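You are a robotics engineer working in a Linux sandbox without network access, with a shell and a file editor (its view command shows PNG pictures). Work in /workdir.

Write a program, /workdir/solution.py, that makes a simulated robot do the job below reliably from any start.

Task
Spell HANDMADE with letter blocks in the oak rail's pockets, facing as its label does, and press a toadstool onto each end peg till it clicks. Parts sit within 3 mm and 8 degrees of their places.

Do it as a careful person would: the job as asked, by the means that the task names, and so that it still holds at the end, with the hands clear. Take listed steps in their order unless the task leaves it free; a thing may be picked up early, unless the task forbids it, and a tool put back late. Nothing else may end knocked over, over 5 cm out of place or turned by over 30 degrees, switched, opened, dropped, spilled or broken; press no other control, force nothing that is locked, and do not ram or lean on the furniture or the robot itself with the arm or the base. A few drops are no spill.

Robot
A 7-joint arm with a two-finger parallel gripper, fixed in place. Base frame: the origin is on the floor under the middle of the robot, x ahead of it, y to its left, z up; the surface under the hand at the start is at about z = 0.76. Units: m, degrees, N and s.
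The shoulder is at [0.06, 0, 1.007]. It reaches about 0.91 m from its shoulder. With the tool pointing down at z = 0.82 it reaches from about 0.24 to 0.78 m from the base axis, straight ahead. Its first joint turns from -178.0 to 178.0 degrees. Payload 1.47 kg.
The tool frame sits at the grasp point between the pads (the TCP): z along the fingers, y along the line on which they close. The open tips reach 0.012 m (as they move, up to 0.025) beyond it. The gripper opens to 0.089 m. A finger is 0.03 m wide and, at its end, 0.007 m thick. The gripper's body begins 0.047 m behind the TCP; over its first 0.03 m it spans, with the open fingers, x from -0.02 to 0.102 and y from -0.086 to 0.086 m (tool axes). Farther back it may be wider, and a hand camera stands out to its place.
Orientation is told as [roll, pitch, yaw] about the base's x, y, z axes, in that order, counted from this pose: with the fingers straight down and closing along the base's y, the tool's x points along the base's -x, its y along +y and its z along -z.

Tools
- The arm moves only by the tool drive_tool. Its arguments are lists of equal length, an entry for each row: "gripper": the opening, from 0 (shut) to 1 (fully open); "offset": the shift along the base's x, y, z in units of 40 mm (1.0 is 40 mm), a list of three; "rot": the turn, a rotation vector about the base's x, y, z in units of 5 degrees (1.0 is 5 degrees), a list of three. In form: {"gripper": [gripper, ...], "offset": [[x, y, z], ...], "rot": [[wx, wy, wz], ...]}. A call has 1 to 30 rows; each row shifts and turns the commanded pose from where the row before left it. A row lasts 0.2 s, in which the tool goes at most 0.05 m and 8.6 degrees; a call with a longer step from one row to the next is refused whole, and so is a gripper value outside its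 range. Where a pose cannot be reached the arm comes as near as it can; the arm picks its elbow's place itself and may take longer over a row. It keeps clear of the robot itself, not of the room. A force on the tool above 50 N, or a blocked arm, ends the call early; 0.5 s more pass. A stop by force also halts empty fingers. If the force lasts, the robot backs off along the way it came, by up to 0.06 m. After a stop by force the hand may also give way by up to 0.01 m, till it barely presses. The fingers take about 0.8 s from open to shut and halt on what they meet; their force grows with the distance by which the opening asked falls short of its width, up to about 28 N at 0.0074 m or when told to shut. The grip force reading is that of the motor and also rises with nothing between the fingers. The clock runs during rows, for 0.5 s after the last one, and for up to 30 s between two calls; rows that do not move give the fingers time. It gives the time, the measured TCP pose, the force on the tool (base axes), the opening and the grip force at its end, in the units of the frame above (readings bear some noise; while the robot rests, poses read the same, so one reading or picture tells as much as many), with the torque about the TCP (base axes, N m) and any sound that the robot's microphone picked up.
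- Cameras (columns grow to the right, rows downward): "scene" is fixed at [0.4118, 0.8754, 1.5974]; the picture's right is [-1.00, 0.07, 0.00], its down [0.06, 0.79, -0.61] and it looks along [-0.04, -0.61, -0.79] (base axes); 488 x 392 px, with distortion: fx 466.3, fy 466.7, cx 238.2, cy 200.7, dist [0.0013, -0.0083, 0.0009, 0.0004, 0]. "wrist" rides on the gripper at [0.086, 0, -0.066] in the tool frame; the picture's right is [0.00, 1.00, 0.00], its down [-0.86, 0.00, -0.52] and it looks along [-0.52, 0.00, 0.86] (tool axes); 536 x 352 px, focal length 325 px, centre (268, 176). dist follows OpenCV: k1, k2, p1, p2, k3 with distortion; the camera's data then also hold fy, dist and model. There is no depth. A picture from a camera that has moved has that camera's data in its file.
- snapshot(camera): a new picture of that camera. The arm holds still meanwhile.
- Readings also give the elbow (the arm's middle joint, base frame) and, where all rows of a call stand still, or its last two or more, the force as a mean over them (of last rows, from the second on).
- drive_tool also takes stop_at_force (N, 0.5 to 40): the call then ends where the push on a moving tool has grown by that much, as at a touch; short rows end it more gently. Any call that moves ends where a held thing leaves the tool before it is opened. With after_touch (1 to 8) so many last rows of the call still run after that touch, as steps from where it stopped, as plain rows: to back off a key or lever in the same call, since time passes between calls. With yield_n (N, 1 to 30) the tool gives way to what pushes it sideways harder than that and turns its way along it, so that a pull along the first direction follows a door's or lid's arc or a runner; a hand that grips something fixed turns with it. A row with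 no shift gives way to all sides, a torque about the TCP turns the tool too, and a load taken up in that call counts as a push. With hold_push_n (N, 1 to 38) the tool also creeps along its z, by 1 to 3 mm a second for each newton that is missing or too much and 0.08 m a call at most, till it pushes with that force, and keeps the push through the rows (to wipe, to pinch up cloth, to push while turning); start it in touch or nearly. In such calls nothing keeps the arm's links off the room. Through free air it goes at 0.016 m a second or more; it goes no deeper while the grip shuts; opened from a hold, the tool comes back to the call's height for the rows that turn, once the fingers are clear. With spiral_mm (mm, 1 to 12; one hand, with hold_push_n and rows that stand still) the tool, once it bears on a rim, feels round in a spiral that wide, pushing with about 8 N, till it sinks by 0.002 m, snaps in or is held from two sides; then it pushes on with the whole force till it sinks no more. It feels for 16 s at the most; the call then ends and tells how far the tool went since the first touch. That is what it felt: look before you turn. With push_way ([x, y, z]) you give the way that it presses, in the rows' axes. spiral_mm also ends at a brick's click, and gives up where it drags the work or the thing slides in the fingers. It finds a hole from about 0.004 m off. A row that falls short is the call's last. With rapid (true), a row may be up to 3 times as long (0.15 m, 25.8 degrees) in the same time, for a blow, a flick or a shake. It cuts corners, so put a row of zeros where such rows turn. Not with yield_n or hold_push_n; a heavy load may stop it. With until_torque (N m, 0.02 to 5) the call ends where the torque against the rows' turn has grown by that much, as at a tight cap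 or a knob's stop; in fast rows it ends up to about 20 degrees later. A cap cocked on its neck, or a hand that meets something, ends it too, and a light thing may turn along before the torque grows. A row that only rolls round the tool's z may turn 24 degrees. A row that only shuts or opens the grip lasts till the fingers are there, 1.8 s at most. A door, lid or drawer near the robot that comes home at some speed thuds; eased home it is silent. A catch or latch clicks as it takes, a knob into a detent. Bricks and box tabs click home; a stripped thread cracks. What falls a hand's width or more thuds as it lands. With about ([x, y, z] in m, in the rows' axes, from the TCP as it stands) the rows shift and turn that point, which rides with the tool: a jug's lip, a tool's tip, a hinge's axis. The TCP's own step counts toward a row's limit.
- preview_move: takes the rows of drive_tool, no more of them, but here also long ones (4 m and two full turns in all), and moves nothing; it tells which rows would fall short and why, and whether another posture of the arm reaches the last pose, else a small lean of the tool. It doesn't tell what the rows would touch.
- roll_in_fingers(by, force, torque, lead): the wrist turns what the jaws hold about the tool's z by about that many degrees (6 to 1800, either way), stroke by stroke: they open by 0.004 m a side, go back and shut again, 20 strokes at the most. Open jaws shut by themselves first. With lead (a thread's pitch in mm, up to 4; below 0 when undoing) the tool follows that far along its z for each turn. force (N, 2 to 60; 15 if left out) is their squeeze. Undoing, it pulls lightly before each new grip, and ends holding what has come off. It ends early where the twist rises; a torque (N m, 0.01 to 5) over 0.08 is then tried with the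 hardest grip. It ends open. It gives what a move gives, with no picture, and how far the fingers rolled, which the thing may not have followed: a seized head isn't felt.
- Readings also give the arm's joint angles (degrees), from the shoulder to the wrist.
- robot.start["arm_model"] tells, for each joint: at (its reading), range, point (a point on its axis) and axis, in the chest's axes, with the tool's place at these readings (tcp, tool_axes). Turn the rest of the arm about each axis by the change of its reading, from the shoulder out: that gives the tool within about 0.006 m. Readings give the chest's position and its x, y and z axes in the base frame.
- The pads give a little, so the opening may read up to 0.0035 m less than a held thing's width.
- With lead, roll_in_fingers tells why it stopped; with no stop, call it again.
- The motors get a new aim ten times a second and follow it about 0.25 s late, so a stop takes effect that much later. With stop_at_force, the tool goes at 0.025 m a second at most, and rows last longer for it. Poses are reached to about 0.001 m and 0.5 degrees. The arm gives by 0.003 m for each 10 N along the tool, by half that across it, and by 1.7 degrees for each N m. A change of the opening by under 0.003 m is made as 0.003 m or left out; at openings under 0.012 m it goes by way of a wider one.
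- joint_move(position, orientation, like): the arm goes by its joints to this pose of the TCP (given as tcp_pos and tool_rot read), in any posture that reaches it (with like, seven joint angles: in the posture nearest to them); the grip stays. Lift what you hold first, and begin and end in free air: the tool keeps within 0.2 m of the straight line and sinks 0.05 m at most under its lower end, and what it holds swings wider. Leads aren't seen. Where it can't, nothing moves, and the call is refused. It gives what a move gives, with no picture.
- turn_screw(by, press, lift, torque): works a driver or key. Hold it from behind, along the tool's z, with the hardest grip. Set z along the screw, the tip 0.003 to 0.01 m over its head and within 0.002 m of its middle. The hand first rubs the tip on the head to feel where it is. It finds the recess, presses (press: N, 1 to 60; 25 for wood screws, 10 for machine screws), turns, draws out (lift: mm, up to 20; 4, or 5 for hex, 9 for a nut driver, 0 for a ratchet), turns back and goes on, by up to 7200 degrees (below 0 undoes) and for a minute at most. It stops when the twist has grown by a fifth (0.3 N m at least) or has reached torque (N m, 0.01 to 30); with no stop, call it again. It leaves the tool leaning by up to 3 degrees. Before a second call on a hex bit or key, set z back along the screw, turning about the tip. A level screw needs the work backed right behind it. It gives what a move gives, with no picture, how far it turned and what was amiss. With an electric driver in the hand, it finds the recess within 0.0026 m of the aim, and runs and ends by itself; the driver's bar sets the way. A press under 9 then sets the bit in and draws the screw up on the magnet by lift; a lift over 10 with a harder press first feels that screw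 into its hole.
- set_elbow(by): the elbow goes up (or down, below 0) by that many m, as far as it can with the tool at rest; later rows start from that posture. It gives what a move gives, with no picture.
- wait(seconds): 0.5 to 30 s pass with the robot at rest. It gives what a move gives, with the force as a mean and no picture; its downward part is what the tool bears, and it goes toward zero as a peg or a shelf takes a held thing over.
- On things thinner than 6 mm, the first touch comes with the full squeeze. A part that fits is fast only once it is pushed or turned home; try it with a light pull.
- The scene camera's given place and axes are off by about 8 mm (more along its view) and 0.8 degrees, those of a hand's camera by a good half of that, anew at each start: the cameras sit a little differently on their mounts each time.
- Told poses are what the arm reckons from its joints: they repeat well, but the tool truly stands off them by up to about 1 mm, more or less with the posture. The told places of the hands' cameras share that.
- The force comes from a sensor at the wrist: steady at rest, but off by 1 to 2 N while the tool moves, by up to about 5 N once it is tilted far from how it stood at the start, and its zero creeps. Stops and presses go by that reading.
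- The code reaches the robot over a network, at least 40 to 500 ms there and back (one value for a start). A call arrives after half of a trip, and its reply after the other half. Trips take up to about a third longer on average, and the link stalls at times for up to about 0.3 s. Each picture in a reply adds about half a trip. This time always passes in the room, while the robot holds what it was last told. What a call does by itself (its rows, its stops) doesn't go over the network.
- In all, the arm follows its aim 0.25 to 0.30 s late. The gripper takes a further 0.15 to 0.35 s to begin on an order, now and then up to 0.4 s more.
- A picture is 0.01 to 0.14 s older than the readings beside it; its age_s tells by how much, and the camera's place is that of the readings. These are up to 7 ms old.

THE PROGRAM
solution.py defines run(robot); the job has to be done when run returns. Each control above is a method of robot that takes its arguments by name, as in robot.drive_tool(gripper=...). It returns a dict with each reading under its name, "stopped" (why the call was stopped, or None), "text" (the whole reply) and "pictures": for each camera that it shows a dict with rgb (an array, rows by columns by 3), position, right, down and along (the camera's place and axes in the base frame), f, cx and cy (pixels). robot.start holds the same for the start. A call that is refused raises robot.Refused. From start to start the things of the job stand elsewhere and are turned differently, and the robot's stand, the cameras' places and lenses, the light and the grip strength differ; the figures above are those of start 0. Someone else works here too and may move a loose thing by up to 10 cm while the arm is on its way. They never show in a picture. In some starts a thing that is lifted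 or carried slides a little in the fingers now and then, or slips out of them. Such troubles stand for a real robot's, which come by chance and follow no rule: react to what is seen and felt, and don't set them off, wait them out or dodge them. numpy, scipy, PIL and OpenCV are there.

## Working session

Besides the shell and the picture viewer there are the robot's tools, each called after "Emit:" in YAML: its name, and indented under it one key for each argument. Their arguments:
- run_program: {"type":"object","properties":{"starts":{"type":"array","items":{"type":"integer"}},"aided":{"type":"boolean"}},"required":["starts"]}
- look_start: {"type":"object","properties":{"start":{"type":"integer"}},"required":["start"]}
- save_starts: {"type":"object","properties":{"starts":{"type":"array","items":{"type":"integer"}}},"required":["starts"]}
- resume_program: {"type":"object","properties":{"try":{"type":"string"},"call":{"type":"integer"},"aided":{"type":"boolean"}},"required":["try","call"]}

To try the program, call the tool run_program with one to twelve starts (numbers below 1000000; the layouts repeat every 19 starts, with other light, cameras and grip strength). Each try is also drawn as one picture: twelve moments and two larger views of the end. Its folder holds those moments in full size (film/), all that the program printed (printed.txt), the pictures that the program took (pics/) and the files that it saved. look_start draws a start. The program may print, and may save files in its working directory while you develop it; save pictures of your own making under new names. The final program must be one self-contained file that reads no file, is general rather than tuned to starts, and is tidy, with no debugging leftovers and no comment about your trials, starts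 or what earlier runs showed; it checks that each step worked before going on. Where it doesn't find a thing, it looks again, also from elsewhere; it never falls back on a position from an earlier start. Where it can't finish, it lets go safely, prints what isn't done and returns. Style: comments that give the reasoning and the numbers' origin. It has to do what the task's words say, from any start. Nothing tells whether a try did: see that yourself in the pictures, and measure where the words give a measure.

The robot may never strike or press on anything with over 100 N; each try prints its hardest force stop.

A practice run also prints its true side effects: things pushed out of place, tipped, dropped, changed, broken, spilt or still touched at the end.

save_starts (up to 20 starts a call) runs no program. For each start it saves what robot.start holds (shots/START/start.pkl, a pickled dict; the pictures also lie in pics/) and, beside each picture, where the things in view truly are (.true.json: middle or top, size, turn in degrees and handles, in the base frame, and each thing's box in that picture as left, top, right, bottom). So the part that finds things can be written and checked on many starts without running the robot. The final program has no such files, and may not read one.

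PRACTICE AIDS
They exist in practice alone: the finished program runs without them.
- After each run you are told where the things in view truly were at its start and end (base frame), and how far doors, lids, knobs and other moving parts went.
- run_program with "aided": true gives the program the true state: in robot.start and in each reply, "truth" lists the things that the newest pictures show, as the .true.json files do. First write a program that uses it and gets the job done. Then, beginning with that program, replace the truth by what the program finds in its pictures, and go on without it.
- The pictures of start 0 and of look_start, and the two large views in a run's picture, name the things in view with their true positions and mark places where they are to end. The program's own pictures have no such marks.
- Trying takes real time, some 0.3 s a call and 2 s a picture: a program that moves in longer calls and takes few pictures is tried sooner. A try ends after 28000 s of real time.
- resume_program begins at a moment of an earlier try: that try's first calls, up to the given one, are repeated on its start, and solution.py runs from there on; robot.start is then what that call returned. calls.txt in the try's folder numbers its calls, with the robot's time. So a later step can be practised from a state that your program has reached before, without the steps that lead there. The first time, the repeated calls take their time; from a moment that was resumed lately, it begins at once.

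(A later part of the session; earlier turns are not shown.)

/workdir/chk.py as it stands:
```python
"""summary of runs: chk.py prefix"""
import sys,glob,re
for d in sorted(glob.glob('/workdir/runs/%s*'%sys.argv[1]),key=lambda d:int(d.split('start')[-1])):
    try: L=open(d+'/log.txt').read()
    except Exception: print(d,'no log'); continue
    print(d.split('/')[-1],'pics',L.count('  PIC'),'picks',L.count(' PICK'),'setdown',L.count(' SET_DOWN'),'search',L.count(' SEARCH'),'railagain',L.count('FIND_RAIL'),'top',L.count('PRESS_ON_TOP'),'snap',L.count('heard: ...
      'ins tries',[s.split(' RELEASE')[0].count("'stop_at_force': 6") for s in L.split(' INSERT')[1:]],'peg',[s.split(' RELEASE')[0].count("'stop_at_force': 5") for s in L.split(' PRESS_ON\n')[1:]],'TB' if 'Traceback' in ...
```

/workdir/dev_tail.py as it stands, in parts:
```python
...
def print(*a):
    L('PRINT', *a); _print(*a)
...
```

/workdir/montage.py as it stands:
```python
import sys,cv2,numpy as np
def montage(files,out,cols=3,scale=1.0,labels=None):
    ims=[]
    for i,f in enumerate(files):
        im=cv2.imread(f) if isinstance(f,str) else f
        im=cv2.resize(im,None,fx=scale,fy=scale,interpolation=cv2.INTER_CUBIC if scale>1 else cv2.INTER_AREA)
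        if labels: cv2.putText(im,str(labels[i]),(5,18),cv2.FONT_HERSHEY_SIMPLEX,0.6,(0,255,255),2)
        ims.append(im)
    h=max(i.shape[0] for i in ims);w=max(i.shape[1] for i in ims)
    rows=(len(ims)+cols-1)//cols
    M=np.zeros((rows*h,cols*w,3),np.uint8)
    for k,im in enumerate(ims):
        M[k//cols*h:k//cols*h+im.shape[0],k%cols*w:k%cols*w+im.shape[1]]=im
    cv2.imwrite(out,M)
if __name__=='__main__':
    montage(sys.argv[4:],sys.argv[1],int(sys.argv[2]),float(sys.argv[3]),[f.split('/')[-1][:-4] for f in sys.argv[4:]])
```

Emit:
run_program:
  starts: [25,37,38,19,20,24,44,56,63,75,82,94]
  aided: true

```text
start 25: the program ran to its end; ended at 449 s after 232 calls; force stops 0; side effects: none; picture: runs/014_start25/film.png
truly, at the start (base frame, m): oak sign rail middle [0.472, 0.383, 0.785], turned -43.0 degrees; red letter block middle [0.679, 0.067, 0.785], turned 140.0 degrees; blue letter block middle [0.4, 0.317, 0.785], turned 11.0 degrees; green letter block middle [0.337, 0.41, 0.785], turned 154.0 degrees; orange letter block middle [0.502, 0.184, 0.785], turned -175.0 degrees; purple letter block middle [0.224, 0.401, 0.785], turned -123.0 degrees; blue letter block middle [0.262, 0.36, 0.785], turned 9.0 degrees; orange letter block middle [0.199, 0.471, 0.785], turned -133.0 degrees; pink letter block middle [0.619, 0.341, 0.785], turned -19.0 degrees; wooden toadstool middle [0.273, 0.464, 0.783], turned 108.0 degrees; wooden toadstool middle [0.452, 0.257, 0.783], turned -42.0 degrees; teal letter block middle [0.332, 0.297, 0.785], turned -65.0 degrees
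truly, at the end (base frame, m): oak sign rail middle [0.472, 0.383, 0.785], turned -44.0 degrees; red letter block middle [0.361, 0.489, 0.813], turned -44.0 degrees; blue letter block middle [0.392, 0.459, 0.813], turned -44.0 degrees; green letter block middle [0.425, 0.429, 0.813], turned -44.0 degrees; orange letter block middle [0.456, 0.399, 0.813], turned -43.0 degrees; purple letter block middle [0.488, 0.369, 0.813], turned -44.0 degrees; blue letter block middle [0.52, 0.337, 0.813], turned -44.0 degrees; orange letter block middle [0.551, 0.308, 0.813], turned -42.0 degrees; pink letter block middle [0.583, 0.276, 0.813], turned -44.0 degrees; wooden toadstool middle [0.325, 0.523, 0.824], turned -167.0 degrees; wooden toadstool middle [0.619, 0.243, 0.824], turned -76.0 degrees; black letter block middle [0.184, 0.523, 0.785], turned -39.0 degrees; teal letter block middle [0.332, 0.297, 0.785], turned -65.0 degrees; bag of carded green buttons middle [0.464, 0.585, 0.765], turned -31.0 degrees; bag of carded blue buttons middle [0.374, 0.693, 0.765], turned -50.0 degrees; cream gift card middle [0.562, 0.478, 0.76], turned -31.0 degrees
HANDMADE is spelt and both toadstools have clicked home.

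start 37: the program ran to its end; ended at 463 s after 229 calls; force stops 0; side effects: none; picture: runs/014_start37/film.png
truly, at the start (base frame, m): oak sign rail middle [0.494, 0.348, 0.785], turned -45.0 degrees; red letter block middle [0.716, 0.184, 0.785], turned -99.0 degrees; blue letter block middle [0.262, 0.524, 0.785], turned -146.0 degrees; green letter block middle [0.524, 0.426, 0.785], turned 9.0 degrees; orange letter block middle [0.681, 0.266, 0.785], turned 39.0 degrees; purple letter block middle [0.204, 0.555, 0.785], turned 65.0 degrees; blue letter block middle [0.395, 0.335, 0.785], turned 70.0 degrees; orange letter block middle [0.324, 0.305, 0.785], turned 175.0 degrees; pink letter block middle [0.668, 0.0, 0.785], turned -148.0 degrees; wooden toadstool middle [0.265, 0.369, 0.783], turned -83.0 degrees; wooden toadstool middle [0.506, 0.157, 0.783], turned 22.0 degrees; teal letter block middle [0.368, 0.262, 0.785], turned -65.0 degrees
truly, at the end (base frame, m): oak sign rail middle [0.494, 0.347, 0.785], turned -45.0 degrees; red letter block middle [0.386, 0.456, 0.813], turned -45.0 degrees; blue letter block middle [0.541, 0.3, 0.813], turned -44.0 degrees; green letter block middle [0.447, 0.394, 0.813], turned -44.0 degrees; purple letter block middle [0.51, 0.331, 0.813], turned -45.0 degrees; blue letter block middle [0.417, 0.425, 0.813], turned -45.0 degrees; orange letter block middle [0.479, 0.363, 0.813], turned -45.0 degrees; wooden toadstool middle [0.35, 0.49, 0.824], turned 156.0 degrees; black letter block middle [0.219, 0.488, 0.785], turned -39.0 degrees; teal letter block middle [0.368, 0.262, 0.785], turned -65.0 degrees; bag of carded green buttons middle [0.5, 0.55, 0.765], turned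 -31.0 degrees; bag of carded blue buttons middle [0.41, 0.658, 0.765], turned -50.0 degrees; cream gift card middle [0.597, 0.442, 0.76], turned -31.0 degrees; bag of carded red buttons middle [0.385, 0.774, 0.765], turned -41.0 degrees; thread spool middle [0.576, 0.661, 0.781], turned -45.0 degrees; marker pen middle [0.654, 0.569, 0.769], turned 35.0 degrees
HANDMADE is spelt and both toadstools have clicked home.

start 38: the program ran to its end; ended at 483 s after 226 calls; force stops 0; side effects: none; picture: runs/014_start38/film.png
truly, at the start (base frame, m): oak sign rail middle [0.551, 0.368, 0.785], turned -47.0 degrees; red letter block middle [0.736, 0.315, 0.785], turned -21.0 degrees; blue letter block middle [0.255, 0.438, 0.785], turned -85.0 degrees; green letter block middle [0.425, 0.37, 0.785], turned 87.0 degrees; orange letter block middle [0.62, 0.19, 0.785], turned 12.0 degrees; purple letter block middle [0.353, 0.416, 0.785], turned 47.0 degrees; blue letter block middle [0.644, 0.134, 0.785], turned -9.0 degrees; orange letter block middle [0.466, 0.276, 0.785], turned -148.0 degrees; pink letter block middle [0.67, 0.372, 0.785], turned 8.0 degrees; wooden toadstool middle [0.248, 0.615, 0.783], turned -46.0 degrees; wooden toadstool middle [0.767, 0.122, 0.783], turned 44.0 degrees
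truly, at the end (base frame, m): oak sign rail middle [0.551, 0.367, 0.785], turned -47.0 degrees; red letter block middle [0.446, 0.479, 0.813], turned -46.0 degrees; blue letter block middle [0.476, 0.447, 0.813], turned -46.0 degrees; green letter block middle [0.506, 0.415, 0.813], turned -47.0 degrees; orange letter block middle [0.626, 0.287, 0.813], turned -46.0 degrees; purple letter block middle [0.566, 0.351, 0.813], turned -46.0 degrees; blue letter block middle [0.596, 0.319, 0.813], turned -47.0 degrees; orange letter block middle [0.536, 0.383, 0.813], turned -46.0 degrees; pink letter block middle [0.656, 0.255, 0.813], turned -47.0 degrees; wooden toadstool middle [0.412, 0.515, 0.824], turned -129.0 degrees; wooden toadstool middle [0.69, 0.22, 0.824], turned -43.0 degrees; black letter block middle [0.254, 0.523, 0.785], turned -39.0 degrees; teal letter block middle [0.403, 0.297, 0.785], turned -65.0 degrees; bag of carded green buttons middle [0.535, 0.585, 0.765], turned -31.0 degrees; bag of carded blue buttons middle [0.445, 0.693, 0.765], turned -50.0 degrees; cream gift card middle [0.633, 0.478, 0.76], turned -31.0 degrees
HANDMADE is spelt and both toadstools have clicked home.

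start 19: the program ran to its end; ended at 416 s after 224 calls; force stops 0; side effects: none; picture: runs/014_start19/film.png
truly, at the start (base frame, m): oak sign rail middle [0.551, 0.368, 0.785], turned -47.0 degrees; red letter block middle [0.736, 0.315, 0.785], turned -21.0 degrees; blue letter block middle [0.255, 0.438, 0.785], turned -85.0 degrees; green letter block middle [0.425, 0.37, 0.785], turned 87.0 degrees; orange letter block middle [0.62, 0.19, 0.785], turned 12.0 degrees; purple letter block middle [0.353, 0.416, 0.785], turned 47.0 degrees; blue letter block middle [0.644, 0.134, 0.785], turned -9.0 degrees; orange letter block middle [0.466, 0.276, 0.785], turned -148.0 degrees; pink letter block middle [0.67, 0.372, 0.785], turned 8.0 degrees; wooden toadstool middle [0.248, 0.615, 0.783], turned -46.0 degrees; wooden toadstool middle [0.767, 0.122, 0.783], turned 44.0 degrees; teal letter block middle [0.403, 0.297, 0.785], turned -65.0 degrees
truly, at the end (base frame, m): oak sign rail middle [0.551, 0.368, 0.785], turned -47.0 degrees; red letter block middle [0.445, 0.479, 0.813], turned -46.0 degrees; blue letter block middle [0.475, 0.447, 0.813], turned -46.0 degrees; green letter block middle [0.505, 0.415, 0.813], turned -47.0 degrees; orange letter block middle [0.626, 0.287, 0.813], turned -46.0 degrees; purple letter block middle [0.566, 0.351, 0.813], turned -47.0 degrees; blue letter block middle [0.596, 0.319, 0.813], turned -46.0 degrees; orange letter block middle [0.536, 0.383, 0.813], turned -47.0 degrees; pink letter block middle [0.657, 0.256, 0.813], turned -45.0 degrees; wooden toadstool middle [0.411, 0.515, 0.824], turned -112.0 degrees; wooden toadstool middle [0.69, 0.22, 0.824], turned -43.0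 degrees; black letter block middle [0.254, 0.523, 0.785], turned -39.0 degrees; teal letter block middle [0.403, 0.297, 0.785], turned -65.0 degrees; bag of carded green buttons middle [0.535, 0.585, 0.765], turned -31.0 degrees; bag of carded blue buttons middle [0.445, 0.693, 0.765], turned -50.0 degrees; cream gift card middle [0.633, 0.478, 0.76], turned -31.0 degrees
HANDMADE is spelt and both toadstools have clicked home.

start 20: the program ran to its end; ended at 587 s after 284 calls; force stops 0; side effects: none; picture: runs/014_start20/film.png
truly, at the start (base frame, m): oak sign rail middle [0.318, 0.365, 0.785], turned -47.0 degrees; red letter block middle [0.598, 0.118, 0.785], turned -140.0 degrees; blue letter block middle [0.008, 0.472, 0.785], turned -176.0 degrees; green letter block middle [0.5, 0.317, 0.785], turned 114.0 degrees; orange letter block middle [0.587, 0.037, 0.785], turned 143.0 degrees; purple letter block middle [0.036, 0.533, 0.785], turned 57.0 degrees; blue letter block middle [0.385, 0.19, 0.785], turned -144.0 degrees; orange letter block middle [0.091, 0.383, 0.785], turned -172.0 degrees; pink letter block middle [0.407, 0.127, 0.785], turned 149.0 degrees; wooden toadstool middle [0.138, 0.567, 0.783], turned 62.0 degrees; wooden toadstool middle [0.531, 0.157, 0.783], turned -52.0 degrees; weighing bowl middle [0.675, 0.223, 0.783], turned -45.0 degrees; teal letter block middle [0.226, 0.262, 0.785], turned -65.0 degrees; blue gift card middle [0.573, 0.354, 0.76], turned -54.0 degrees; cream gift card middle [0.456, 0.442, 0.76], turned -31.0 degrees; rubber stamp middle [0.725, 0.35, 0.799], turned -45.0 degrees
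truly, at the end (base frame, m): oak sign rail middle [0.318, 0.365, 0.785], turned -47.0 degrees; red letter block middle [0.213, 0.478, 0.813], turned -47.0 degrees; blue letter block middle [0.244, 0.445, 0.813], turned -47.0 degrees; green letter block middle [0.274, 0.413, 0.813], turned -47.0 degrees; orange letter block middle [0.394, 0.284, 0.813], turned -47.0 degrees; purple letter block middle [0.333, 0.348, 0.813], turned -47.0 degrees; blue letter block middle [0.363, 0.317, 0.813], turned -47.0 degrees; orange letter block middle [0.303, 0.382, 0.813], turned -47.0 degrees; pink letter block middle [0.424, 0.252, 0.813], turned -48.0 degrees; wooden toadstool middle [0.18, 0.514, 0.824], turned 82.0 degrees; wooden toadstool middle [0.457, 0.216, 0.824], turned -120.0 degrees; black letter block middle [0.078, 0.488, 0.785], turned -39.0 degrees; bag of carded green buttons middle [0.358, 0.55, 0.765], turned -31.0 degrees; bag of carded blue buttons middle [0.268, 0.658, 0.765], turned -50.0 degrees; cream gift card middle [0.456, 0.442, 0.76], turned -31.0 degrees; bag of carded red buttons middle [0.244, 0.774, 0.765], turned -41.0 degrees
N: it slipped out of the fingers
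A: it didn't go into its pocket
HANDMADE is spelt and both toadstools have clicked home.

start 24: the program ran to its end; ended at 447 s after 227 calls; force stops 0; side effects: none; picture: runs/014_start24/film.png
truly, at the start (base frame, m): oak sign rail middle [0.293, 0.411, 0.785], turned -44.0 degrees; red letter block middle [0.397, 0.168, 0.785], turned -38.0 degrees; blue letter block middle [0.086, 0.51, 0.785], turned -141.0 degrees; green letter block middle [-0.035, 0.604, 0.785], turned 169.0 degrees; orange letter block middle [0.273, 0.214, 0.785], turned 141.0 degrees; purple letter block middle [0.091, 0.735, 0.785], turned -142.0 degrees; blue letter block middle [0.265, 0.306, 0.785], turned 131.0 degrees; orange letter block middle [0.217, 0.357, 0.785], turned -76.0 degrees; pink letter block middle [0.429, 0.379, 0.785], turned 106.0 degrees; wooden toadstool middle [0.132, 0.43, 0.783], turned 4.0 degrees; wooden toadstool middle [0.559, 0.173, 0.783], turned 110.0 degrees; black letter block middle [0.007, 0.559, 0.785], turned -39.0 degrees; teal letter block middle [0.155, 0.332, 0.785], turned -65.0 degrees; bag of carded blue buttons middle [0.198, 0.728, 0.765], turned -50.0 degrees; bag of carded green buttons middle [0.288, 0.62, 0.765], turned -31.0 degrees
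truly, at the end (base frame, m): oak sign rail middle [0.293, 0.41, 0.785], turned -44.0 degrees; red letter block middle [0.184, 0.517, 0.813], turned -45.0 degrees; blue letter block middle [0.215, 0.487, 0.813], turned -44.0 degrees; green letter block middle [0.246, 0.456, 0.813], turned -45.0 degrees; orange letter block middle [0.373, 0.333, 0.813], turned -44.0 degrees; purple letter block middle [0.309, 0.394, 0.813], turned -44.0 degrees; blue letter block middle [0.341, 0.364, 0.813], turned -44.0 degrees; orange letter block middle [0.277, 0.425, 0.813], turned -45.0 degrees; pink letter block middle [0.404, 0.302, 0.813], turned -43.0 degrees; wooden toadstool middle [0.148, 0.552, 0.824], turned 54.0 degrees; wooden toadstool middle [0.438, 0.268, 0.824], turned -55.0 degrees; teal letter block middle [0.155, 0.332, 0.785], turned -65.0 degrees; black letter block middle [0.007, 0.559, 0.785], turned -39.0 degrees; bag of carded green buttons middle [0.288, 0.62, 0.765], turned -31.0 degrees; bag of carded blue buttons middle [0.198, 0.728, 0.765], turned -50.0 degrees; cream gift card middle [0.385, 0.513, 0.76], turned -31.0 degrees
HANDMADE is spelt and both toadstools have clicked home.

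start 44: the program ran to its end; ended at 490 s after 252 calls; force stops 0; side effects: none; picture: runs/014_start44/film.png
truly, at the start (base frame, m): oak sign rail middle [0.472, 0.383, 0.785], turned -43.0 degrees; red letter block middle [0.679, 0.067, 0.785], turned 140.0 degrees; blue letter block middle [0.4, 0.317, 0.785], turned 11.0 degrees; green letter block middle [0.337, 0.41, 0.785], turned 154.0 degrees; orange letter block middle [0.502, 0.184, 0.785], turned -175.0 degrees; purple letter block middle [0.224, 0.401, 0.785], turned -123.0 degrees; blue letter block middle [0.262, 0.36, 0.785], turned 9.0 degrees; orange letter block middle [0.199, 0.471, 0.785], turned -133.0 degrees; pink letter block middle [0.619, 0.341, 0.785], turned -19.0 degrees; wooden toadstool middle [0.273, 0.464, 0.783], turned 108.0 degrees; wooden toadstool middle [0.452, 0.257, 0.783], turned -42.0 degrees; black letter block middle [0.184, 0.523, 0.785], turned -39.0 degrees; teal letter block middle [0.332, 0.297, 0.785], turned -65.0 degrees
truly, at the end (base frame, m): oak sign rail middle [0.472, 0.383, 0.785], turned -44.0 degrees; red letter block middle [0.361, 0.49, 0.813], turned -44.0 degrees; blue letter block middle [0.392, 0.459, 0.813], turned -44.0 degrees; green letter block middle [0.425, 0.429, 0.813], turned -43.0 degrees; orange letter block middle [0.456, 0.399, 0.813], turned -44.0 degrees; purple letter block middle [0.488, 0.369, 0.813], turned -43.0 degrees; blue letter block middle [0.519, 0.338, 0.813], turned -44.0 degrees; orange letter block middle [0.551, 0.308, 0.813], turned -43.0 degrees; pink letter block middle [0.583, 0.277, 0.813], turned -44.0 degrees; wooden toadstool middle [0.325, 0.523, 0.824], turned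 29.0 degrees; wooden toadstool middle [0.619, 0.243, 0.824], turned 116.0 degrees; black letter block middle [0.184, 0.523, 0.785], turned -39.0 degrees; teal letter block middle [0.332, 0.297, 0.785], turned -65.0 degrees; bag of carded green buttons middle [0.464, 0.585, 0.765], turned -31.0 degrees; bag of carded blue buttons middle [0.374, 0.693, 0.765], turned -50.0 degrees; cream gift card middle [0.562, 0.478, 0.76], turned -31.0 degrees
E: the fingers didn't close on it as they should
E: the fingers didn't close on it as they should
HANDMADE is spelt and both toadstools have clicked home.

start 56: the program ran to its end; ended at 449 s after 222 calls; force stops 0; side effects: none; picture: runs/014_start56/film.png
truly, at the start (base frame, m): oak sign rail middle [0.494, 0.348, 0.785], turned -45.0 degrees; red letter block middle [0.716, 0.184, 0.785], turned -99.0 degrees; blue letter block middle [0.262, 0.524, 0.785], turned -146.0 degrees; green letter block middle [0.524, 0.426, 0.785], turned 9.0 degrees; orange letter block middle [0.681, 0.266, 0.785], turned 39.0 degrees; purple letter block middle [0.204, 0.555, 0.785], turned 65.0 degrees; blue letter block middle [0.395, 0.335, 0.785], turned 70.0 degrees; orange letter block middle [0.324, 0.305, 0.785], turned 175.0 degrees; pink letter block middle [0.668, 0.0, 0.785], turned -148.0 degrees; wooden toadstool middle [0.265, 0.369, 0.783], turned -83.0 degrees; wooden toadstool middle [0.506, 0.157, 0.783], turned 22.0 degrees; black letter block middle [0.219, 0.488, 0.785], turned -39.0 degrees; teal letter block middle [0.368, 0.262, 0.785], turned -65.0 degrees
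truly, at the end (base frame, m): oak sign rail middle [0.494, 0.346, 0.785], turned -45.0 degrees; red letter block middle [0.385, 0.455, 0.813], turned -45.0 degrees; blue letter block middle [0.541, 0.3, 0.813], turned -45.0 degrees; green letter block middle [0.447, 0.393, 0.813], turned -44.0 degrees; orange letter block middle [0.572, 0.269, 0.813], turned -45.0 degrees; purple letter block middle [0.509, 0.331, 0.813], turned -44.0 degrees; blue letter block middle [0.416, 0.423, 0.813], turned -45.0 degrees; orange letter block middle [0.478, 0.361, 0.813], turned -45.0 degrees; pink letter block middle [0.603, 0.237, 0.813], turned -45.0 degrees; wooden toadstool middle [0.35, 0.489, 0.824], turned 25.0 degrees; wooden toadstool middle [0.638, 0.203, 0.824], turned 49.0 degrees; black letter block middle [0.219, 0.488, 0.785], turned -39.0 degrees; teal letter block middle [0.368, 0.262, 0.785], turned -65.0 degrees; bag of carded green buttons middle [0.5, 0.55, 0.765], turned -31.0 degrees; bag of carded blue buttons middle [0.41, 0.658, 0.765], turned -50.0 degrees; cream gift card middle [0.597, 0.442, 0.76], turned -31.0 degrees
HANDMADE is spelt and both toadstools have clicked home.

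start 63: the program ran to its end; ended at 449 s after 232 calls; force stops 0; side effects: none; picture: runs/014_start63/film.png
truly, at the start (base frame, m): oak sign rail middle [0.472, 0.383, 0.785], turned -43.0 degrees; red letter block middle [0.679, 0.067, 0.785], turned 140.0 degrees; blue letter block middle [0.4, 0.317, 0.785], turned 11.0 degrees; green letter block middle [0.338, 0.41, 0.785], turned 154.0 degrees; orange letter block middle [0.502, 0.184, 0.785], turned -175.0 degrees; purple letter block middle [0.224, 0.401, 0.785], turned -123.0 degrees; blue letter block middle [0.263, 0.36, 0.785], turned 9.0 degrees; orange letter block middle [0.199, 0.471, 0.785], turned -133.0 degrees; pink letter block middle [0.619, 0.341, 0.785], turned -19.0 degrees; wooden toadstool middle [0.274, 0.464, 0.783], turned 108.0 degrees; wooden toadstool middle [0.452, 0.257, 0.783], turned -42.0 degrees; teal letter block middle [0.332, 0.297, 0.785], turned -65.0 degrees; cream gift card middle [0.562, 0.477, 0.76], turned -31.0 degrees; bag of carded green buttons middle [0.465, 0.585, 0.765], turned -31.0 degrees; blue gift card middle [0.679, 0.389, 0.76], turned -54.0 degrees; black letter block middle [0.184, 0.523, 0.785], turned -39.0 degrees
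truly, at the end (base frame, m): oak sign rail middle [0.472, 0.383, 0.785], turned -43.0 degrees; red letter block middle [0.361, 0.489, 0.813], turned -43.0 degrees; blue letter block middle [0.393, 0.459, 0.813], turned -43.0 degrees; green letter block middle [0.425, 0.428, 0.813], turned -43.0 degrees; orange letter block middle [0.456, 0.398, 0.813], turned -43.0 degrees; purple letter block middle [0.488, 0.367, 0.813], turned -43.0 degrees; blue letter block middle [0.521, 0.338, 0.813], turned -43.0 degrees; orange letter block middle [0.553, 0.308, 0.813], turned -43.0 degrees; pink letter block middle [0.585, 0.277, 0.813], turned -44.0 degrees; wooden toadstool middle [0.325, 0.523, 0.824], turned -162.0 degrees; wooden toadstool middle [0.62, 0.244, 0.824], turned -69.0 degrees; black letter block middle [0.184, 0.523, 0.785], turned -39.0 degrees; teal letter block middle [0.332, 0.297, 0.785], turned -65.0 degrees; bag of carded green buttons middle [0.465, 0.585, 0.765], turned -31.0 degrees; bag of carded blue buttons middle [0.375, 0.693, 0.765], turned -50.0 degrees; cream gift card middle [0.562, 0.477, 0.76], turned -31.0 degrees
E: the fingers didn't close on it as they should
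HANDMADE is spelt and both toadstools have clicked home.

start 75: the program ran to its end; ended at 448 s after 221 calls; force stops 0; side effects: none; picture: runs/014_start75/film.png
truly, at the start (base frame, m): oak sign rail middle [0.494, 0.348, 0.785], turned -45.0 degrees; red letter block middle [0.716, 0.184, 0.785], turned -99.0 degrees; blue letter block middle [0.262, 0.524, 0.785], turned -146.0 degrees; green letter block middle [0.524, 0.426, 0.785], turned 9.0 degrees; orange letter block middle [0.681, 0.266, 0.785], turned 39.0 degrees; purple letter block middle [0.204, 0.555, 0.785], turned 65.0 degrees; blue letter block middle [0.395, 0.335, 0.785], turned 70.0 degrees; orange letter block middle [0.324, 0.305, 0.785], turned 175.0 degrees; pink letter block middle [0.668, 0.0, 0.785], turned -148.0 degrees; wooden toadstool middle [0.265, 0.369, 0.783], turned -83.0 degrees; wooden toadstool middle [0.506, 0.157, 0.783], turned 22.0 degrees; black letter block middle [0.219, 0.488, 0.785], turned -39.0 degrees; teal letter block middle [0.368, 0.262, 0.785], turned -65.0 degrees
truly, at the end (base frame, m): oak sign rail middle [0.495, 0.348, 0.785], turned -45.0 degrees; red letter block middle [0.386, 0.457, 0.813], turned -45.0 degrees; blue letter block middle [0.542, 0.301, 0.813], turned -45.0 degrees; green letter block middle [0.448, 0.395, 0.813], turned -45.0 degrees; orange letter block middle [0.573, 0.27, 0.813], turned -45.0 degrees; purple letter block middle [0.511, 0.332, 0.813], turned -45.0 degrees; blue letter block middle [0.418, 0.426, 0.813], turned -45.0 degrees; orange letter block middle [0.479, 0.363, 0.813], turned -45.0 degrees; pink letter block middle [0.604, 0.239, 0.813], turned -44.0 degrees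; wooden toadstool middle [0.352, 0.492, 0.824], turned 4.0 degrees; wooden toadstool middle [0.638, 0.204, 0.824], turned -103.0 degrees; black letter block middle [0.219, 0.488, 0.785], turned -39.0 degrees; teal letter block middle [0.368, 0.262, 0.785], turned -65.0 degrees; bag of carded green buttons middle [0.5, 0.55, 0.765], turned -31.0 degrees; bag of carded blue buttons middle [0.41, 0.658, 0.765], turned -50.0 degrees; cream gift card middle [0.597, 0.442, 0.76], turned -31.0 degrees
HANDMADE is spelt and both toadstools have clicked home.

start 82: the program ran to its end; ended at 419 s after 223 calls; force stops 0; side effects: none; picture: runs/014_start82/film.png
truly, at the start (base frame, m): oak sign rail middle [0.472, 0.383, 0.785], turned -43.0 degrees; red letter block middle [0.679, 0.067, 0.785], turned 140.0 degrees; blue letter block middle [0.4, 0.317, 0.785], turned 11.0 degrees; green letter block middle [0.337, 0.41, 0.785], turned 154.0 degrees; orange letter block middle [0.502, 0.184, 0.785], turned -175.0 degrees; purple letter block middle [0.224, 0.401, 0.785], turned -123.0 degrees; blue letter block middle [0.262, 0.36, 0.785], turned 9.0 degrees; orange letter block middle [0.199, 0.471, 0.785], turned -133.0 degrees; pink letter block middle [0.619, 0.341, 0.785], turned -19.0 degrees; wooden toadstool middle [0.273, 0.464, 0.783], turned 108.0 degrees; wooden toadstool middle [0.452, 0.257, 0.783], turned -42.0 degrees; teal letter block middle [0.332, 0.297, 0.785], turned -65.0 degrees; cream gift card middle [0.562, 0.478, 0.76], turned -31.0 degrees; blue gift card middle [0.679, 0.389, 0.76], turned -54.0 degrees; weighing bowl middle [0.781, 0.258, 0.783], turned -45.0 degrees
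truly, at the end (base frame, m): oak sign rail middle [0.472, 0.384, 0.785], turned -44.0 degrees; red letter block middle [0.361, 0.49, 0.813], turned -43.0 degrees; blue letter block middle [0.393, 0.46, 0.813], turned -44.0 degrees; green letter block middle [0.425, 0.429, 0.813], turned -44.0 degrees; orange letter block middle [0.457, 0.399, 0.813], turned -43.0 degrees; purple letter block middle [0.488, 0.369, 0.813], turned -43.0 degrees; blue letter block middle [0.52, 0.338, 0.813], turned -44.0 degrees; orange letter block middle [0.551, 0.308, 0.813], turned -44.0 degrees; pink letter block middle [0.584, 0.278, 0.813], turned -44.0 degrees; wooden toadstool middle [0.325, 0.524, 0.824], turned 38.0 degrees; wooden toadstool middle [0.619, 0.244, 0.824], turned -168.0 degrees; black letter block middle [0.184, 0.523, 0.785], turned -39.0 degrees; teal letter block middle [0.332, 0.297, 0.785], turned -65.0 degrees; bag of carded green buttons middle [0.464, 0.585, 0.765], turned -31.0 degrees; bag of carded blue buttons middle [0.374, 0.693, 0.765], turned -50.0 degrees; cream gift card middle [0.562, 0.478, 0.76], turned -31.0 degrees
HANDMADE is spelt and both toadstools have clicked home.

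start 94: the program ran to its end; ended at 429 s after 223 calls; force stops 0; side effects: none; picture: runs/014_start94/film.png
truly, at the start (base frame, m): oak sign rail middle [0.494, 0.348, 0.785], turned -45.0 degrees; red letter block middle [0.716, 0.184, 0.785], turned -99.0 degrees; blue letter block middle [0.262, 0.524, 0.785], turned -146.0 degrees; green letter block middle [0.524, 0.426, 0.785], turned 9.0 degrees; orange letter block middle [0.681, 0.266, 0.785], turned 39.0 degrees; purple letter block middle [0.204, 0.555, 0.785], turned 65.0 degrees; blue letter block middle [0.395, 0.335, 0.785], turned 70.0 degrees; orange letter block middle [0.324, 0.305, 0.785], turned 175.0 degrees; pink letter block middle [0.668, 0.0, 0.785], turned -148.0 degrees; wooden toadstool middle [0.265, 0.369, 0.783], turned -83.0 degrees; wooden toadstool middle [0.506, 0.157, 0.783], turned 22.0 degrees; black letter block middle [0.219, 0.488, 0.785], turned -39.0 degrees; teal letter block middle [0.368, 0.262, 0.785], turned -65.0 degrees; bag of carded blue buttons middle [0.41, 0.658, 0.765], turned -50.0 degrees
truly, at the end (base frame, m): oak sign rail middle [0.495, 0.348, 0.785], turned -45.0 degrees; red letter block middle [0.386, 0.457, 0.813], turned -45.0 degrees; blue letter block middle [0.541, 0.301, 0.813], turned -45.0 degrees; green letter block middle [0.448, 0.396, 0.813], turned -45.0 degrees; orange letter block middle [0.573, 0.271, 0.813], turned -45.0 degrees; purple letter block middle [0.511, 0.333, 0.813], turned -45.0 degrees; blue letter block middle [0.418, 0.426, 0.813], turned -45.0 degrees; orange letter block middle [0.48, 0.364, 0.813], turned -45.0 degrees; pink letter block middle [0.603, 0.239, 0.813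], turned -45.0 degrees; wooden toadstool middle [0.352, 0.492, 0.824], turned 10.0 degrees; wooden toadstool middle [0.638, 0.204, 0.824], turned -83.0 degrees; black letter block middle [0.219, 0.488, 0.785], turned -39.0 degrees; teal letter block middle [0.368, 0.262, 0.785], turned -65.0 degrees; bag of carded green buttons middle [0.5, 0.55, 0.765], turned -31.0 degrees; bag of carded blue buttons middle [0.41, 0.658, 0.765], turned -50.0 degrees; cream gift card middle [0.597, 0.442, 0.76], turned -31.0 degrees
HANDMADE is spelt and both toadstools have clicked home.
```

```bash
cd /workdir && python3 chk.py 014 | cut -c1-220; grep -c "out of" runs/014*/log.txt | tr '\n' ' '; echo; cat runs/014*/log.txt | grep -o "J \[[^]]*\]" | tr -d 'J[]' | python3 -c "
import sys,numpy as np
a=np.array([l.split() for l in sys.stdin],float);print(np.percentile(a,[0,1,50,99,100],axis=0))"; grep -B12 -A14 -m1 "didn't close" runs/014_start44/log.txt | cut -c1-200;  grep -B10 -A10 -m1 "didn't close" runs/014_start63/log.txt | cut -c1-200
```

```text
014_start19 pics 70 picks 10 setdown 0 search 0 railagain 0 top 0 snap 2 heard [] ins tries [1, 1, 1, 1, 1, 1, 1, 1] peg [1, 1]  ['cpu 33']
014_start20 pics 86 picks 12 setdown 1 search 1 railagain 0 top 0 snap 2 heard [] ins tries [1, 1, 1, 1, 1, 3, 2, 1, 1] peg [1, 1]  ['cpu 38']
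014_start24 pics 71 picks 10 setdown 0 search 0 railagain 0 top 0 snap 2 heard [] ins tries [1, 1, 1, 1, 1, 1, 1, 1] peg [1, 1]  ['cpu 31']
014_start25 pics 74 picks 10 setdown 0 search 0 railagain 1 top 0 snap 2 heard [] ins tries [1, 1, 1, 1, 1, 1, 1, 1] peg [1, 1]  ['cpu 37']
014_start37 pics 71 picks 10 setdown 0 search 0 railagain 0 top 0 snap 2 heard [] ins tries [1, 1, 1, 1, 1, 1, 1, 1] peg [2, 1]  ['cpu 32']
014_start38 pics 70 picks 10 setdown 0 search 0 railagain 0 top 0 snap 2 heard [] ins tries [1, 1, 1, 1, 1, 1, 1, 1] peg [2, 1]  ['cpu 31']
014_start44 pics 77 picks 12 setdown 0 search 0 railagain 0 top 0 snap 2 heard [] ins tries [1, 1, 1, 1, 1, 1, 3, 1] peg [2, 1]  ['cpu 36']
014_start56 pics 69 picks 10 setdown 0 search 0 railagain 0 top 0 snap 2 heard [] ins tries [1, 1, 1, 1, 1, 1, 1, 1] peg [1, 1]  ['cpu 31']
014_start63 pics 73 picks 11 setdown 0 search 0 railagain 0 top 0 snap 2 heard [] ins tries [1, 1, 1, 1, 1, 1, 1, 1] peg [2, 1]  ['cpu 35']
014_start75 pics 69 picks 10 setdown 0 search 0 railagain 0 top 0 snap 2 heard [] ins tries [1, 1, 1, 1, 1, 1, 1, 1] peg [1, 1]  ['cpu 31']
014_start82 pics 70 picks 10 setdown 0 search 0 railagain 0 top 0 snap 2 heard [] ins tries [1, 1, 1, 1, 1, 1, 1, 1] peg [1, 1]  ['cpu 32']
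014_start94 pics 70 picks 10 setdown 0 search 0 railagain 0 top 0 snap 2 heard [] ins tries [1, 1, 1, 1, 1, 1, 1, 1] peg [1, 1]  ['cpu 31']
runs/014_start19/log.txt:0 runs/014_start20/log.txt:1 runs/014_start24/log.txt:0 runs/014_start25/log.txt:0 runs/014_start37/log.txt:0 runs/014_start38/log.txt:0 runs/014_start44/log.txt:0 runs/014_start56/log.txt:0 runs/014_start63/log.txt:0 runs/014_start75/log.txt:0 runs/014_start82/log.txt:0 runs/014_start94/log.txt:0 
[[-111.    -61.   -150.  ]
 [ -69.76  -33.   -143.  ]
 [  -5.      3.     46.  ]
 [  66.76   43.92  150.  ]
 [  88.     66.    161.  ]]
  PIC 50 wrist
    railfit [-0.4  0.1  0. ][ 0.   0.  -0.1] share 0.97 n 79 worth 139
   FIT release D [110.2  -0.   13. ][-0.   0.   1.3] moved [ 0.1 -0.1 -0. ] share 1.00 n 87 err [-1.6 -1.1 -0.2] yaw -42/-43 tilt 0/0
FILL 7 E cpu 22
 PICK E [136.9  70.8 -14.7][ 0.1 -0.  24.2] lean 5->5 w 0.022 0.038 goal [154.   0.  13.][0. 0. 0.] 7 cpu 22
    go t=323.7 n=22  tcp [622.4 338.8 873.1] F [0.3, 0.2, -0.1] w 0.038 J [-21  20  40]  
  PIC 51 wrist
    railfit [0.  0.  0.7][ 0.   0.  -0.1] share 0.95 n 118 worth 161
    go t=328.0 n=15 {'stop_at_force': 3.5} tcp [617.2 339.9 812. ] F [-0.1, 0.1, -0.5] w 0.038 J [-20  21  40]  stopped in row 15: the force on the tool changed by as much as was asked; the commanded 
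    go t=329.3 n=3  tcp [622.5 337.8 877. ] F [-0.3, 0.3, -0.5] w 0.038 J [-20  19  41]  
  PIC 52 wrist
    railfit [0.2 0.  0.1][ 0.   0.  -0.1] share 0.90 n 124 worth 167
PRINT E: the fingers didn't close on it as they should
 PUT_BACK
FILL 7 E cpu 22
 PICK E [136.   70.6 -15.7][ 0.1  0.  24.2] lean 5->5 w 0.022 0.038 goal [154.   0.  13.][0. 0. 0.] 7 cpu 22
    go t=331.4 n=4  tcp [621.6 339.  873.5] F [-0.1, -0.1, -0.3] w 0.038 J [-20  19  40]  
  PIC 53 wrist
    railfit [ 0.   0.1 -0.4][0. 0. 0.] share 0.97 n 120 worth 170
    go t=335.9 n=16 {'stop_at_force': 3.5} tcp [616.6 340.4 808.8] F [0.4, 0.5, -0.3] w 0.0377 J [-18  20  40]  stopped in row 16: the force on the tool changed by as much as was asked; the commanded 
    go t=337.2 n=3  tcp [622.5 338.2 874.2] F [0.0, -0.2, -0.2] w 0.038 J [-19  18  41]  
  PIC 54 wrist
    railfit [-0.1 -0.3  0.2][ 0.  0. -0.] share 0.96 n 122 worth 176
PRINT E: the fingers didn't close on it as they should
 PUT_BACK
FILL 7 E cpu 23
 PICK E [136.2  70.9 -15.6][ 0.1  0.1 24. ] lean 10->10 w 0.022 0.038 goal [154.   0.  13.][0. 0. 0.] 7 cpu 23
   FIT release D [110.1  -0.   13.1][-0. -0.  0.] moved [ 0.1 -0.1  0.1] share 0.98 n 92 err [-0.9 -1.6 -0.3] yaw -44/-43 tilt 0/0
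FILL 7 E cpu 21
 PICK E [135.6  71.1 -14.7][-0.  -0.  24.9] lean 5->5 w 0.022 0.038 goal [154.  -0.  13.][0. 0. 0.] 7 cpu 22
    go t=294.5 n=22  tcp [623.7 339.1 873.4] F [0.0, -0.5, 1.4] w 0.038 J [-19  18  41]  
  PIC 49 wrist
    railfit [-1.1 -0.1  0.6][0.  0.  0.3] share 0.99 n 104 worth 157
    go t=298.7 n=15 {'stop_at_force': 3.5} tcp [617.1 340.5 809.6] F [0.4, 0.1, 0.8] w 0.0377 J [-17  19  40]  stopped in row 15: the force on the tool changed by as much as was asked; the commanded p
    go t=300.0 n=3  tcp [622.7 338.3 875.4] F [0.1, -0.2, 1.1] w 0.038 J [-18  17  41]  
  PIC 50 wrist
    railfit [-0.1  0.1  0. ][ 0.  0. -0.] share 0.99 n 107 worth 158
PRINT E: the fingers didn't close on it as they should
 PUT_BACK
FILL 7 E cpu 22
 PICK E [136.7  70.9 -14.9][ 0.  -0.  24.5] lean 5->5 w 0.022 0.038 goal [154.   0.  13.][0. 0. 0.] 7 cpu 22
    go t=301.9 n=4  tcp [623.1 338.4 873.5] F [-0.1, -0.3, 1.1] w 0.038 J [-18  17  41]  
  PIC 51 wrist
    railfit [ 0.1 -0.1 -0. ][0. 0. 0.] share 0.96 n 105 worth 142
    go t=306.0 n=15 {'stop_at_force': 3.5} tcp [617.3 340.4 807.9] F [0.0, -0.2, 0.9] w 0.038 J [-16  18  40]  
    go t=307.4 n=1  tcp [617.3 340.4 808.1] F [-0.2, -0.2, 1.2] w 0.022 J [-16  18  40]  
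  PIC 52 wrist
    held E slid [0.3 0.8 0.3] [-0.  -0.6  0. ] share 0.98 err [ 0.5 -1.1  0.1] yaw -19/-19 tilt 1/0
```

```bash
cd /workdir && grep -B48 -A3 -m1 "didn't go into" runs/014_start20/log.txt | cut -c1-210
```

```text
    railfit [ 0.8 -0.1  0.3][ 0.   0.  -0.1] share 0.69 n 108 worth 141
   FIT release M [22.4 -0.4 13.1][-0.   0.  -0.3] moved [ 0.  -0.5  0.1] share 0.84 n 75 err [-1.1 -0.2  0.2] yaw -47/-47 tilt 0/0
FILL 5 A cpu 19
 PICK A [172.3 -70.8 -15.3][ -0.    0.  -97.4] lean 0->0 w 0.022 0.038 goal [66.  0. 13.][0. 0. 0.] 5 cpu 19
    go t=268.8 n=13  tcp [380.5 188.4 872.7] F [0.0, -0.3, 0.2] w 0.0378 J [17  4 -8]  
  PIC 43 wrist
    railfit [-0.8  0.1 -0.1][0.  0.  0.2] share 0.99 n 104 worth 101
    go t=273.2 n=15 {'stop_at_force': 3.5} tcp [381.9 189.7 808.9] F [0.1, -0.3, 0.3] w 0.0378 J [17  0 -6]  
    go t=274.7 n=1  tcp [381.9 189.7 809. ] F [0.3, -0.2, 0.5] w 0.0218 J [17  1 -6]  
  PIC 44 wrist
    held A slid [-0.7 -1.3  0. ] [-0.2  0.2 -0.3] share 0.72 err [-2.1  0.  -0.1] yaw -144/-144 tilt 0/0
    go t=277.3 n=8  tcp [381.6 189.  909.1] F [0.2, -0.2, -0.1] w 0.0218 J [16  5 -9] held [171.4 -72.5  84.9][  0.2   0.1 -97.2] 
 INSERT
    go t=281.1 n=15  tcp [361.5 310.2 910.1] F [-0.1, 0.1, -0.2] w 0.0218 J [ 12  12 -97] held [67.  -2.4 86.3][ 9.7  6.1 -0.8] 
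  PIC 45 wrist
    held A slid [ 3.2  0.2 -1. ] [ 0.1 -1.2  0.2] share 0.96 err [-1.6 -0.2  0.7] yaw -48/-47 tilt 11/11
    railfit [-0.  -0.6 -0.1][0.  0.  0.1] share 0.99 n 84 worth 47
    go t=285.2 n=13 {'stop_at_force': 3.5} tcp [362.9 308.  858.5] F [-0.1, 0.0, -0.1] w 0.0218 J [  12   14 -101] held [66.2 -2.6 36.2][ 9.2  5.7 -0.3] 
  PIC 46 wrist
    held A slid [-1.5 -0.1  0.1] [-0.  -7.8 -0.2] share 0.81 err [-0.7 -1.4 -0.2] yaw -48/-46 tilt 9/12
    railfit [-0.1 -0.3  0.4][ 0.   0.  -0.2] share 0.95 n 62 worth -55
    go t=287.3 n=4  tcp [363.8 305.6 854.4] F [-0.2, 0.6, -0.1] w 0.0218 J [   9   28 -115] held [67.  -3.  32.3][ 9.5  5.9 -0.5] 
    go t=289.9 n=10 {'stop_at_force': 3.5} tcp [363.4 305.4 846.4] F [-0.3, 0.7, -0.1] w 0.0218 J [   9   29 -116] held [66.9 -3.4 24.3][ 9.5  5.9 -0.5] stopped in row 9: the force on the tool changed by as muc
    go t=293.5 n=14  tcp [366.8 310.8 845.6] F [2.7, 1.2, 0.1] w 0.0218 J [  10   12 -100] held [67.5 -0.9 22.7][ 0.4  0.1 -0.2] 
    go t=294.9 n=9 {'stop_at_force': 6} tcp [366.8 311.3 845.6] F [0.8, 0.3, 0.7] w 0.0218 J [ 10  12 -99] held [67.2 -0.7 22.7][-0.   0.  -0.2] stopped in row 4: the force on the tool changed by as much as was
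    go t=296.4 n=4  tcp [366.1 312.3 853.4] F [0.0, 0.2, 0.0] w 0.0218 J [ 10  12 -99] held [64.6 -0.6 32.8][-0.4  0.1 -0.1] 
    go t=297.7 n=3  tcp [364.5 304.8 855.8] F [-0.1, 0.5, -0.3] w 0.0218 J [   9   28 -116] held [67.1 -3.4 36.2][ 9.6  5.8 -0.2] 
  PIC 47 wrist
    held A slid [-3.1 -0.2  4.5] [0.2 6.8 0. ] share 0.90 err [-0.4 -1.7 -2.6] yaw -46/-45 tilt 16/18
    railfit [ 0.9 -0.2 -0.9][0.  0.  0.1] share 1.00 n 60 worth 61
    go t=299.8 n=4  tcp [362.  307.6 857.2] F [0.0, 0.2, -0.1] w 0.0218 J [  12   17 -103] held [67.1 -2.4 32.7][ 9.6  6.1 -0.6] 
    go t=302.6 n=10 {'stop_at_force': 3.5} tcp [361.5 307.6 846.9] F [0.1, 0.1, 0.4] w 0.0218 J [  12   17 -104] held [66.8 -2.8 22.4][ 9.6  6.1 -0.6] stopped in row 10: the force on the tool changed by as much
    go t=306.4 n=15  tcp [364.7 313.2 846.6] F [2.6, -1.0, 2.4] w 0.0218 J [ 13   2 -89] held [67.6 -0.9 21.6][ 0.  -0.1  0.2] 
    go t=307.8 n=9 {'stop_at_force': 6} tcp [364.5 313.2 845.4] F [2.6, -1.5, 0.1] w 0.0218 J [ 13   1 -89] held [67.6 -1.1 20.3][-0.1 -0.3  0.1] stopped in row 4: the force on the tool changed by as much as wa
    go t=309.4 n=4  tcp [363.9 314.4 854.9] F [0.1, -0.3, 0.0] w 0.0218 J [ 13   2 -89] held [62.9 -0.6 34.6][ 0.   0.1 -0. ] 
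    go t=310.9 n=4  tcp [363.8 306.3 854.7] F [0.1, 0.2, -0.1] w 0.0218 J [  12   17 -103] held [66.6 -2.7 35.2][ 9.5  6.  -0.8] 
  PIC 48 wrist
    held A slid [-1.8  0.2  2.7] [-0.1 -5.8  0. ] share 0.81 err [-0.9 -1.3 -0.2] yaw -48/-47 tilt 10/13
    railfit [-0.9 -0.7  0.9][0. 0. 0.] share 0.85 n 60 worth 34
    go t=312.6 n=2  tcp [363.  304.6 854.6] F [0.1, 0.4, 0.0] w 0.0218 J [  10   27 -114] held [67.3 -3.4 32.1][ 9.3  6.  -0.3] 
    go t=315.1 n=10 {'stop_at_force': 3.5} tcp [362.7 306.1 847.7] F [-0.5, 0.2, 0.4] w 0.0218 J [  10   27 -115] held [66.  -2.6 25.2][ 9.3  6.  -0.3] stopped in row 9: the force on the tool changed by as much
    go t=318.8 n=15  tcp [366.1 309.8 846.1] F [2.1, 1.4, -0.3] w 0.0218 J [ 11  11 -98] held [68.  -1.1 22.6][ 0.6 -0.2 -0.4] 
    go t=320.3 n=9 {'stop_at_force': 6} tcp [366.1 310.6 845.9] F [0.5, -0.5, 1.0] w 0.0218 J [ 11  10 -98] held [67.4 -0.8 22.5][-0. -0.  0.] stopped in row 4: the force on the tool changed by as much as was a
    go t=321.9 n=4  tcp [365.1 311.4 853.4] F [0.0, 0.2, -0.2] w 0.0218 J [ 11  10 -98] held [64.6 -1.2 32.6][-0.6  0.2  0.1] 
    go t=323.2 n=3  tcp [363.9 305.1 856.4] F [-0.3, 0.4, 0.0] w 0.0218 J [  10   27 -114] held [66.4 -2.6 36.5][ 9.9  5.8 -0.3] 
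  PIC 49 wrist
    held A slid [-2.5 -0.   3.5] [ 0.1  6.2 -0. ] share 0.89 err [-0.9 -1.  -1.1] yaw -46/-45 tilt 16/17
    railfit [ 0.4  0.  -0.8][ 0.   0.  -0.2] share 0.97 n 59 worth 62
PRINT A: it didn't go into its pocket
 PUT_BACK
 SET_DOWN
    go t=326.8 n=10  tcp [173.4 340.4 910.4] F [0.1, -0.3, 0.0] w 0.0218 J [ 30  15 -73] held [ -82.8 -121.6   86. ][-0.1  0.1 -0.1] 
```

```bash
cd /workdir && cat t13.py; python3 t13.py 014_start20 44 45 46 47
```

```text
from lib import *
from montage import montage
run=sys.argv[1];P=load_pics(run);ims=[]
for n in map(int,sys.argv[2:]):
    v=view_of(P[n]);Q=P[n+1]
    k=[k for k,f,s,h in P[n]['parts'] if h][0]
    f=P[n]['tool']@Q['in_hand']
    ims.append(overlay(v,part_edges(v,k,f,2),np.array([268,250]),2.4,(400,520)))
    ims.append(cv2.cvtColor((cv2.warpAffine(v.paint(k),np.array([[2.4,0,200-2.4*268],[0,2.4,260-2.4*250]]),(400,520))*255).astype(np.uint8),cv2.COLOR_GRAY2BGR))
montage(ims,'v/a.png',4,1.0)
```

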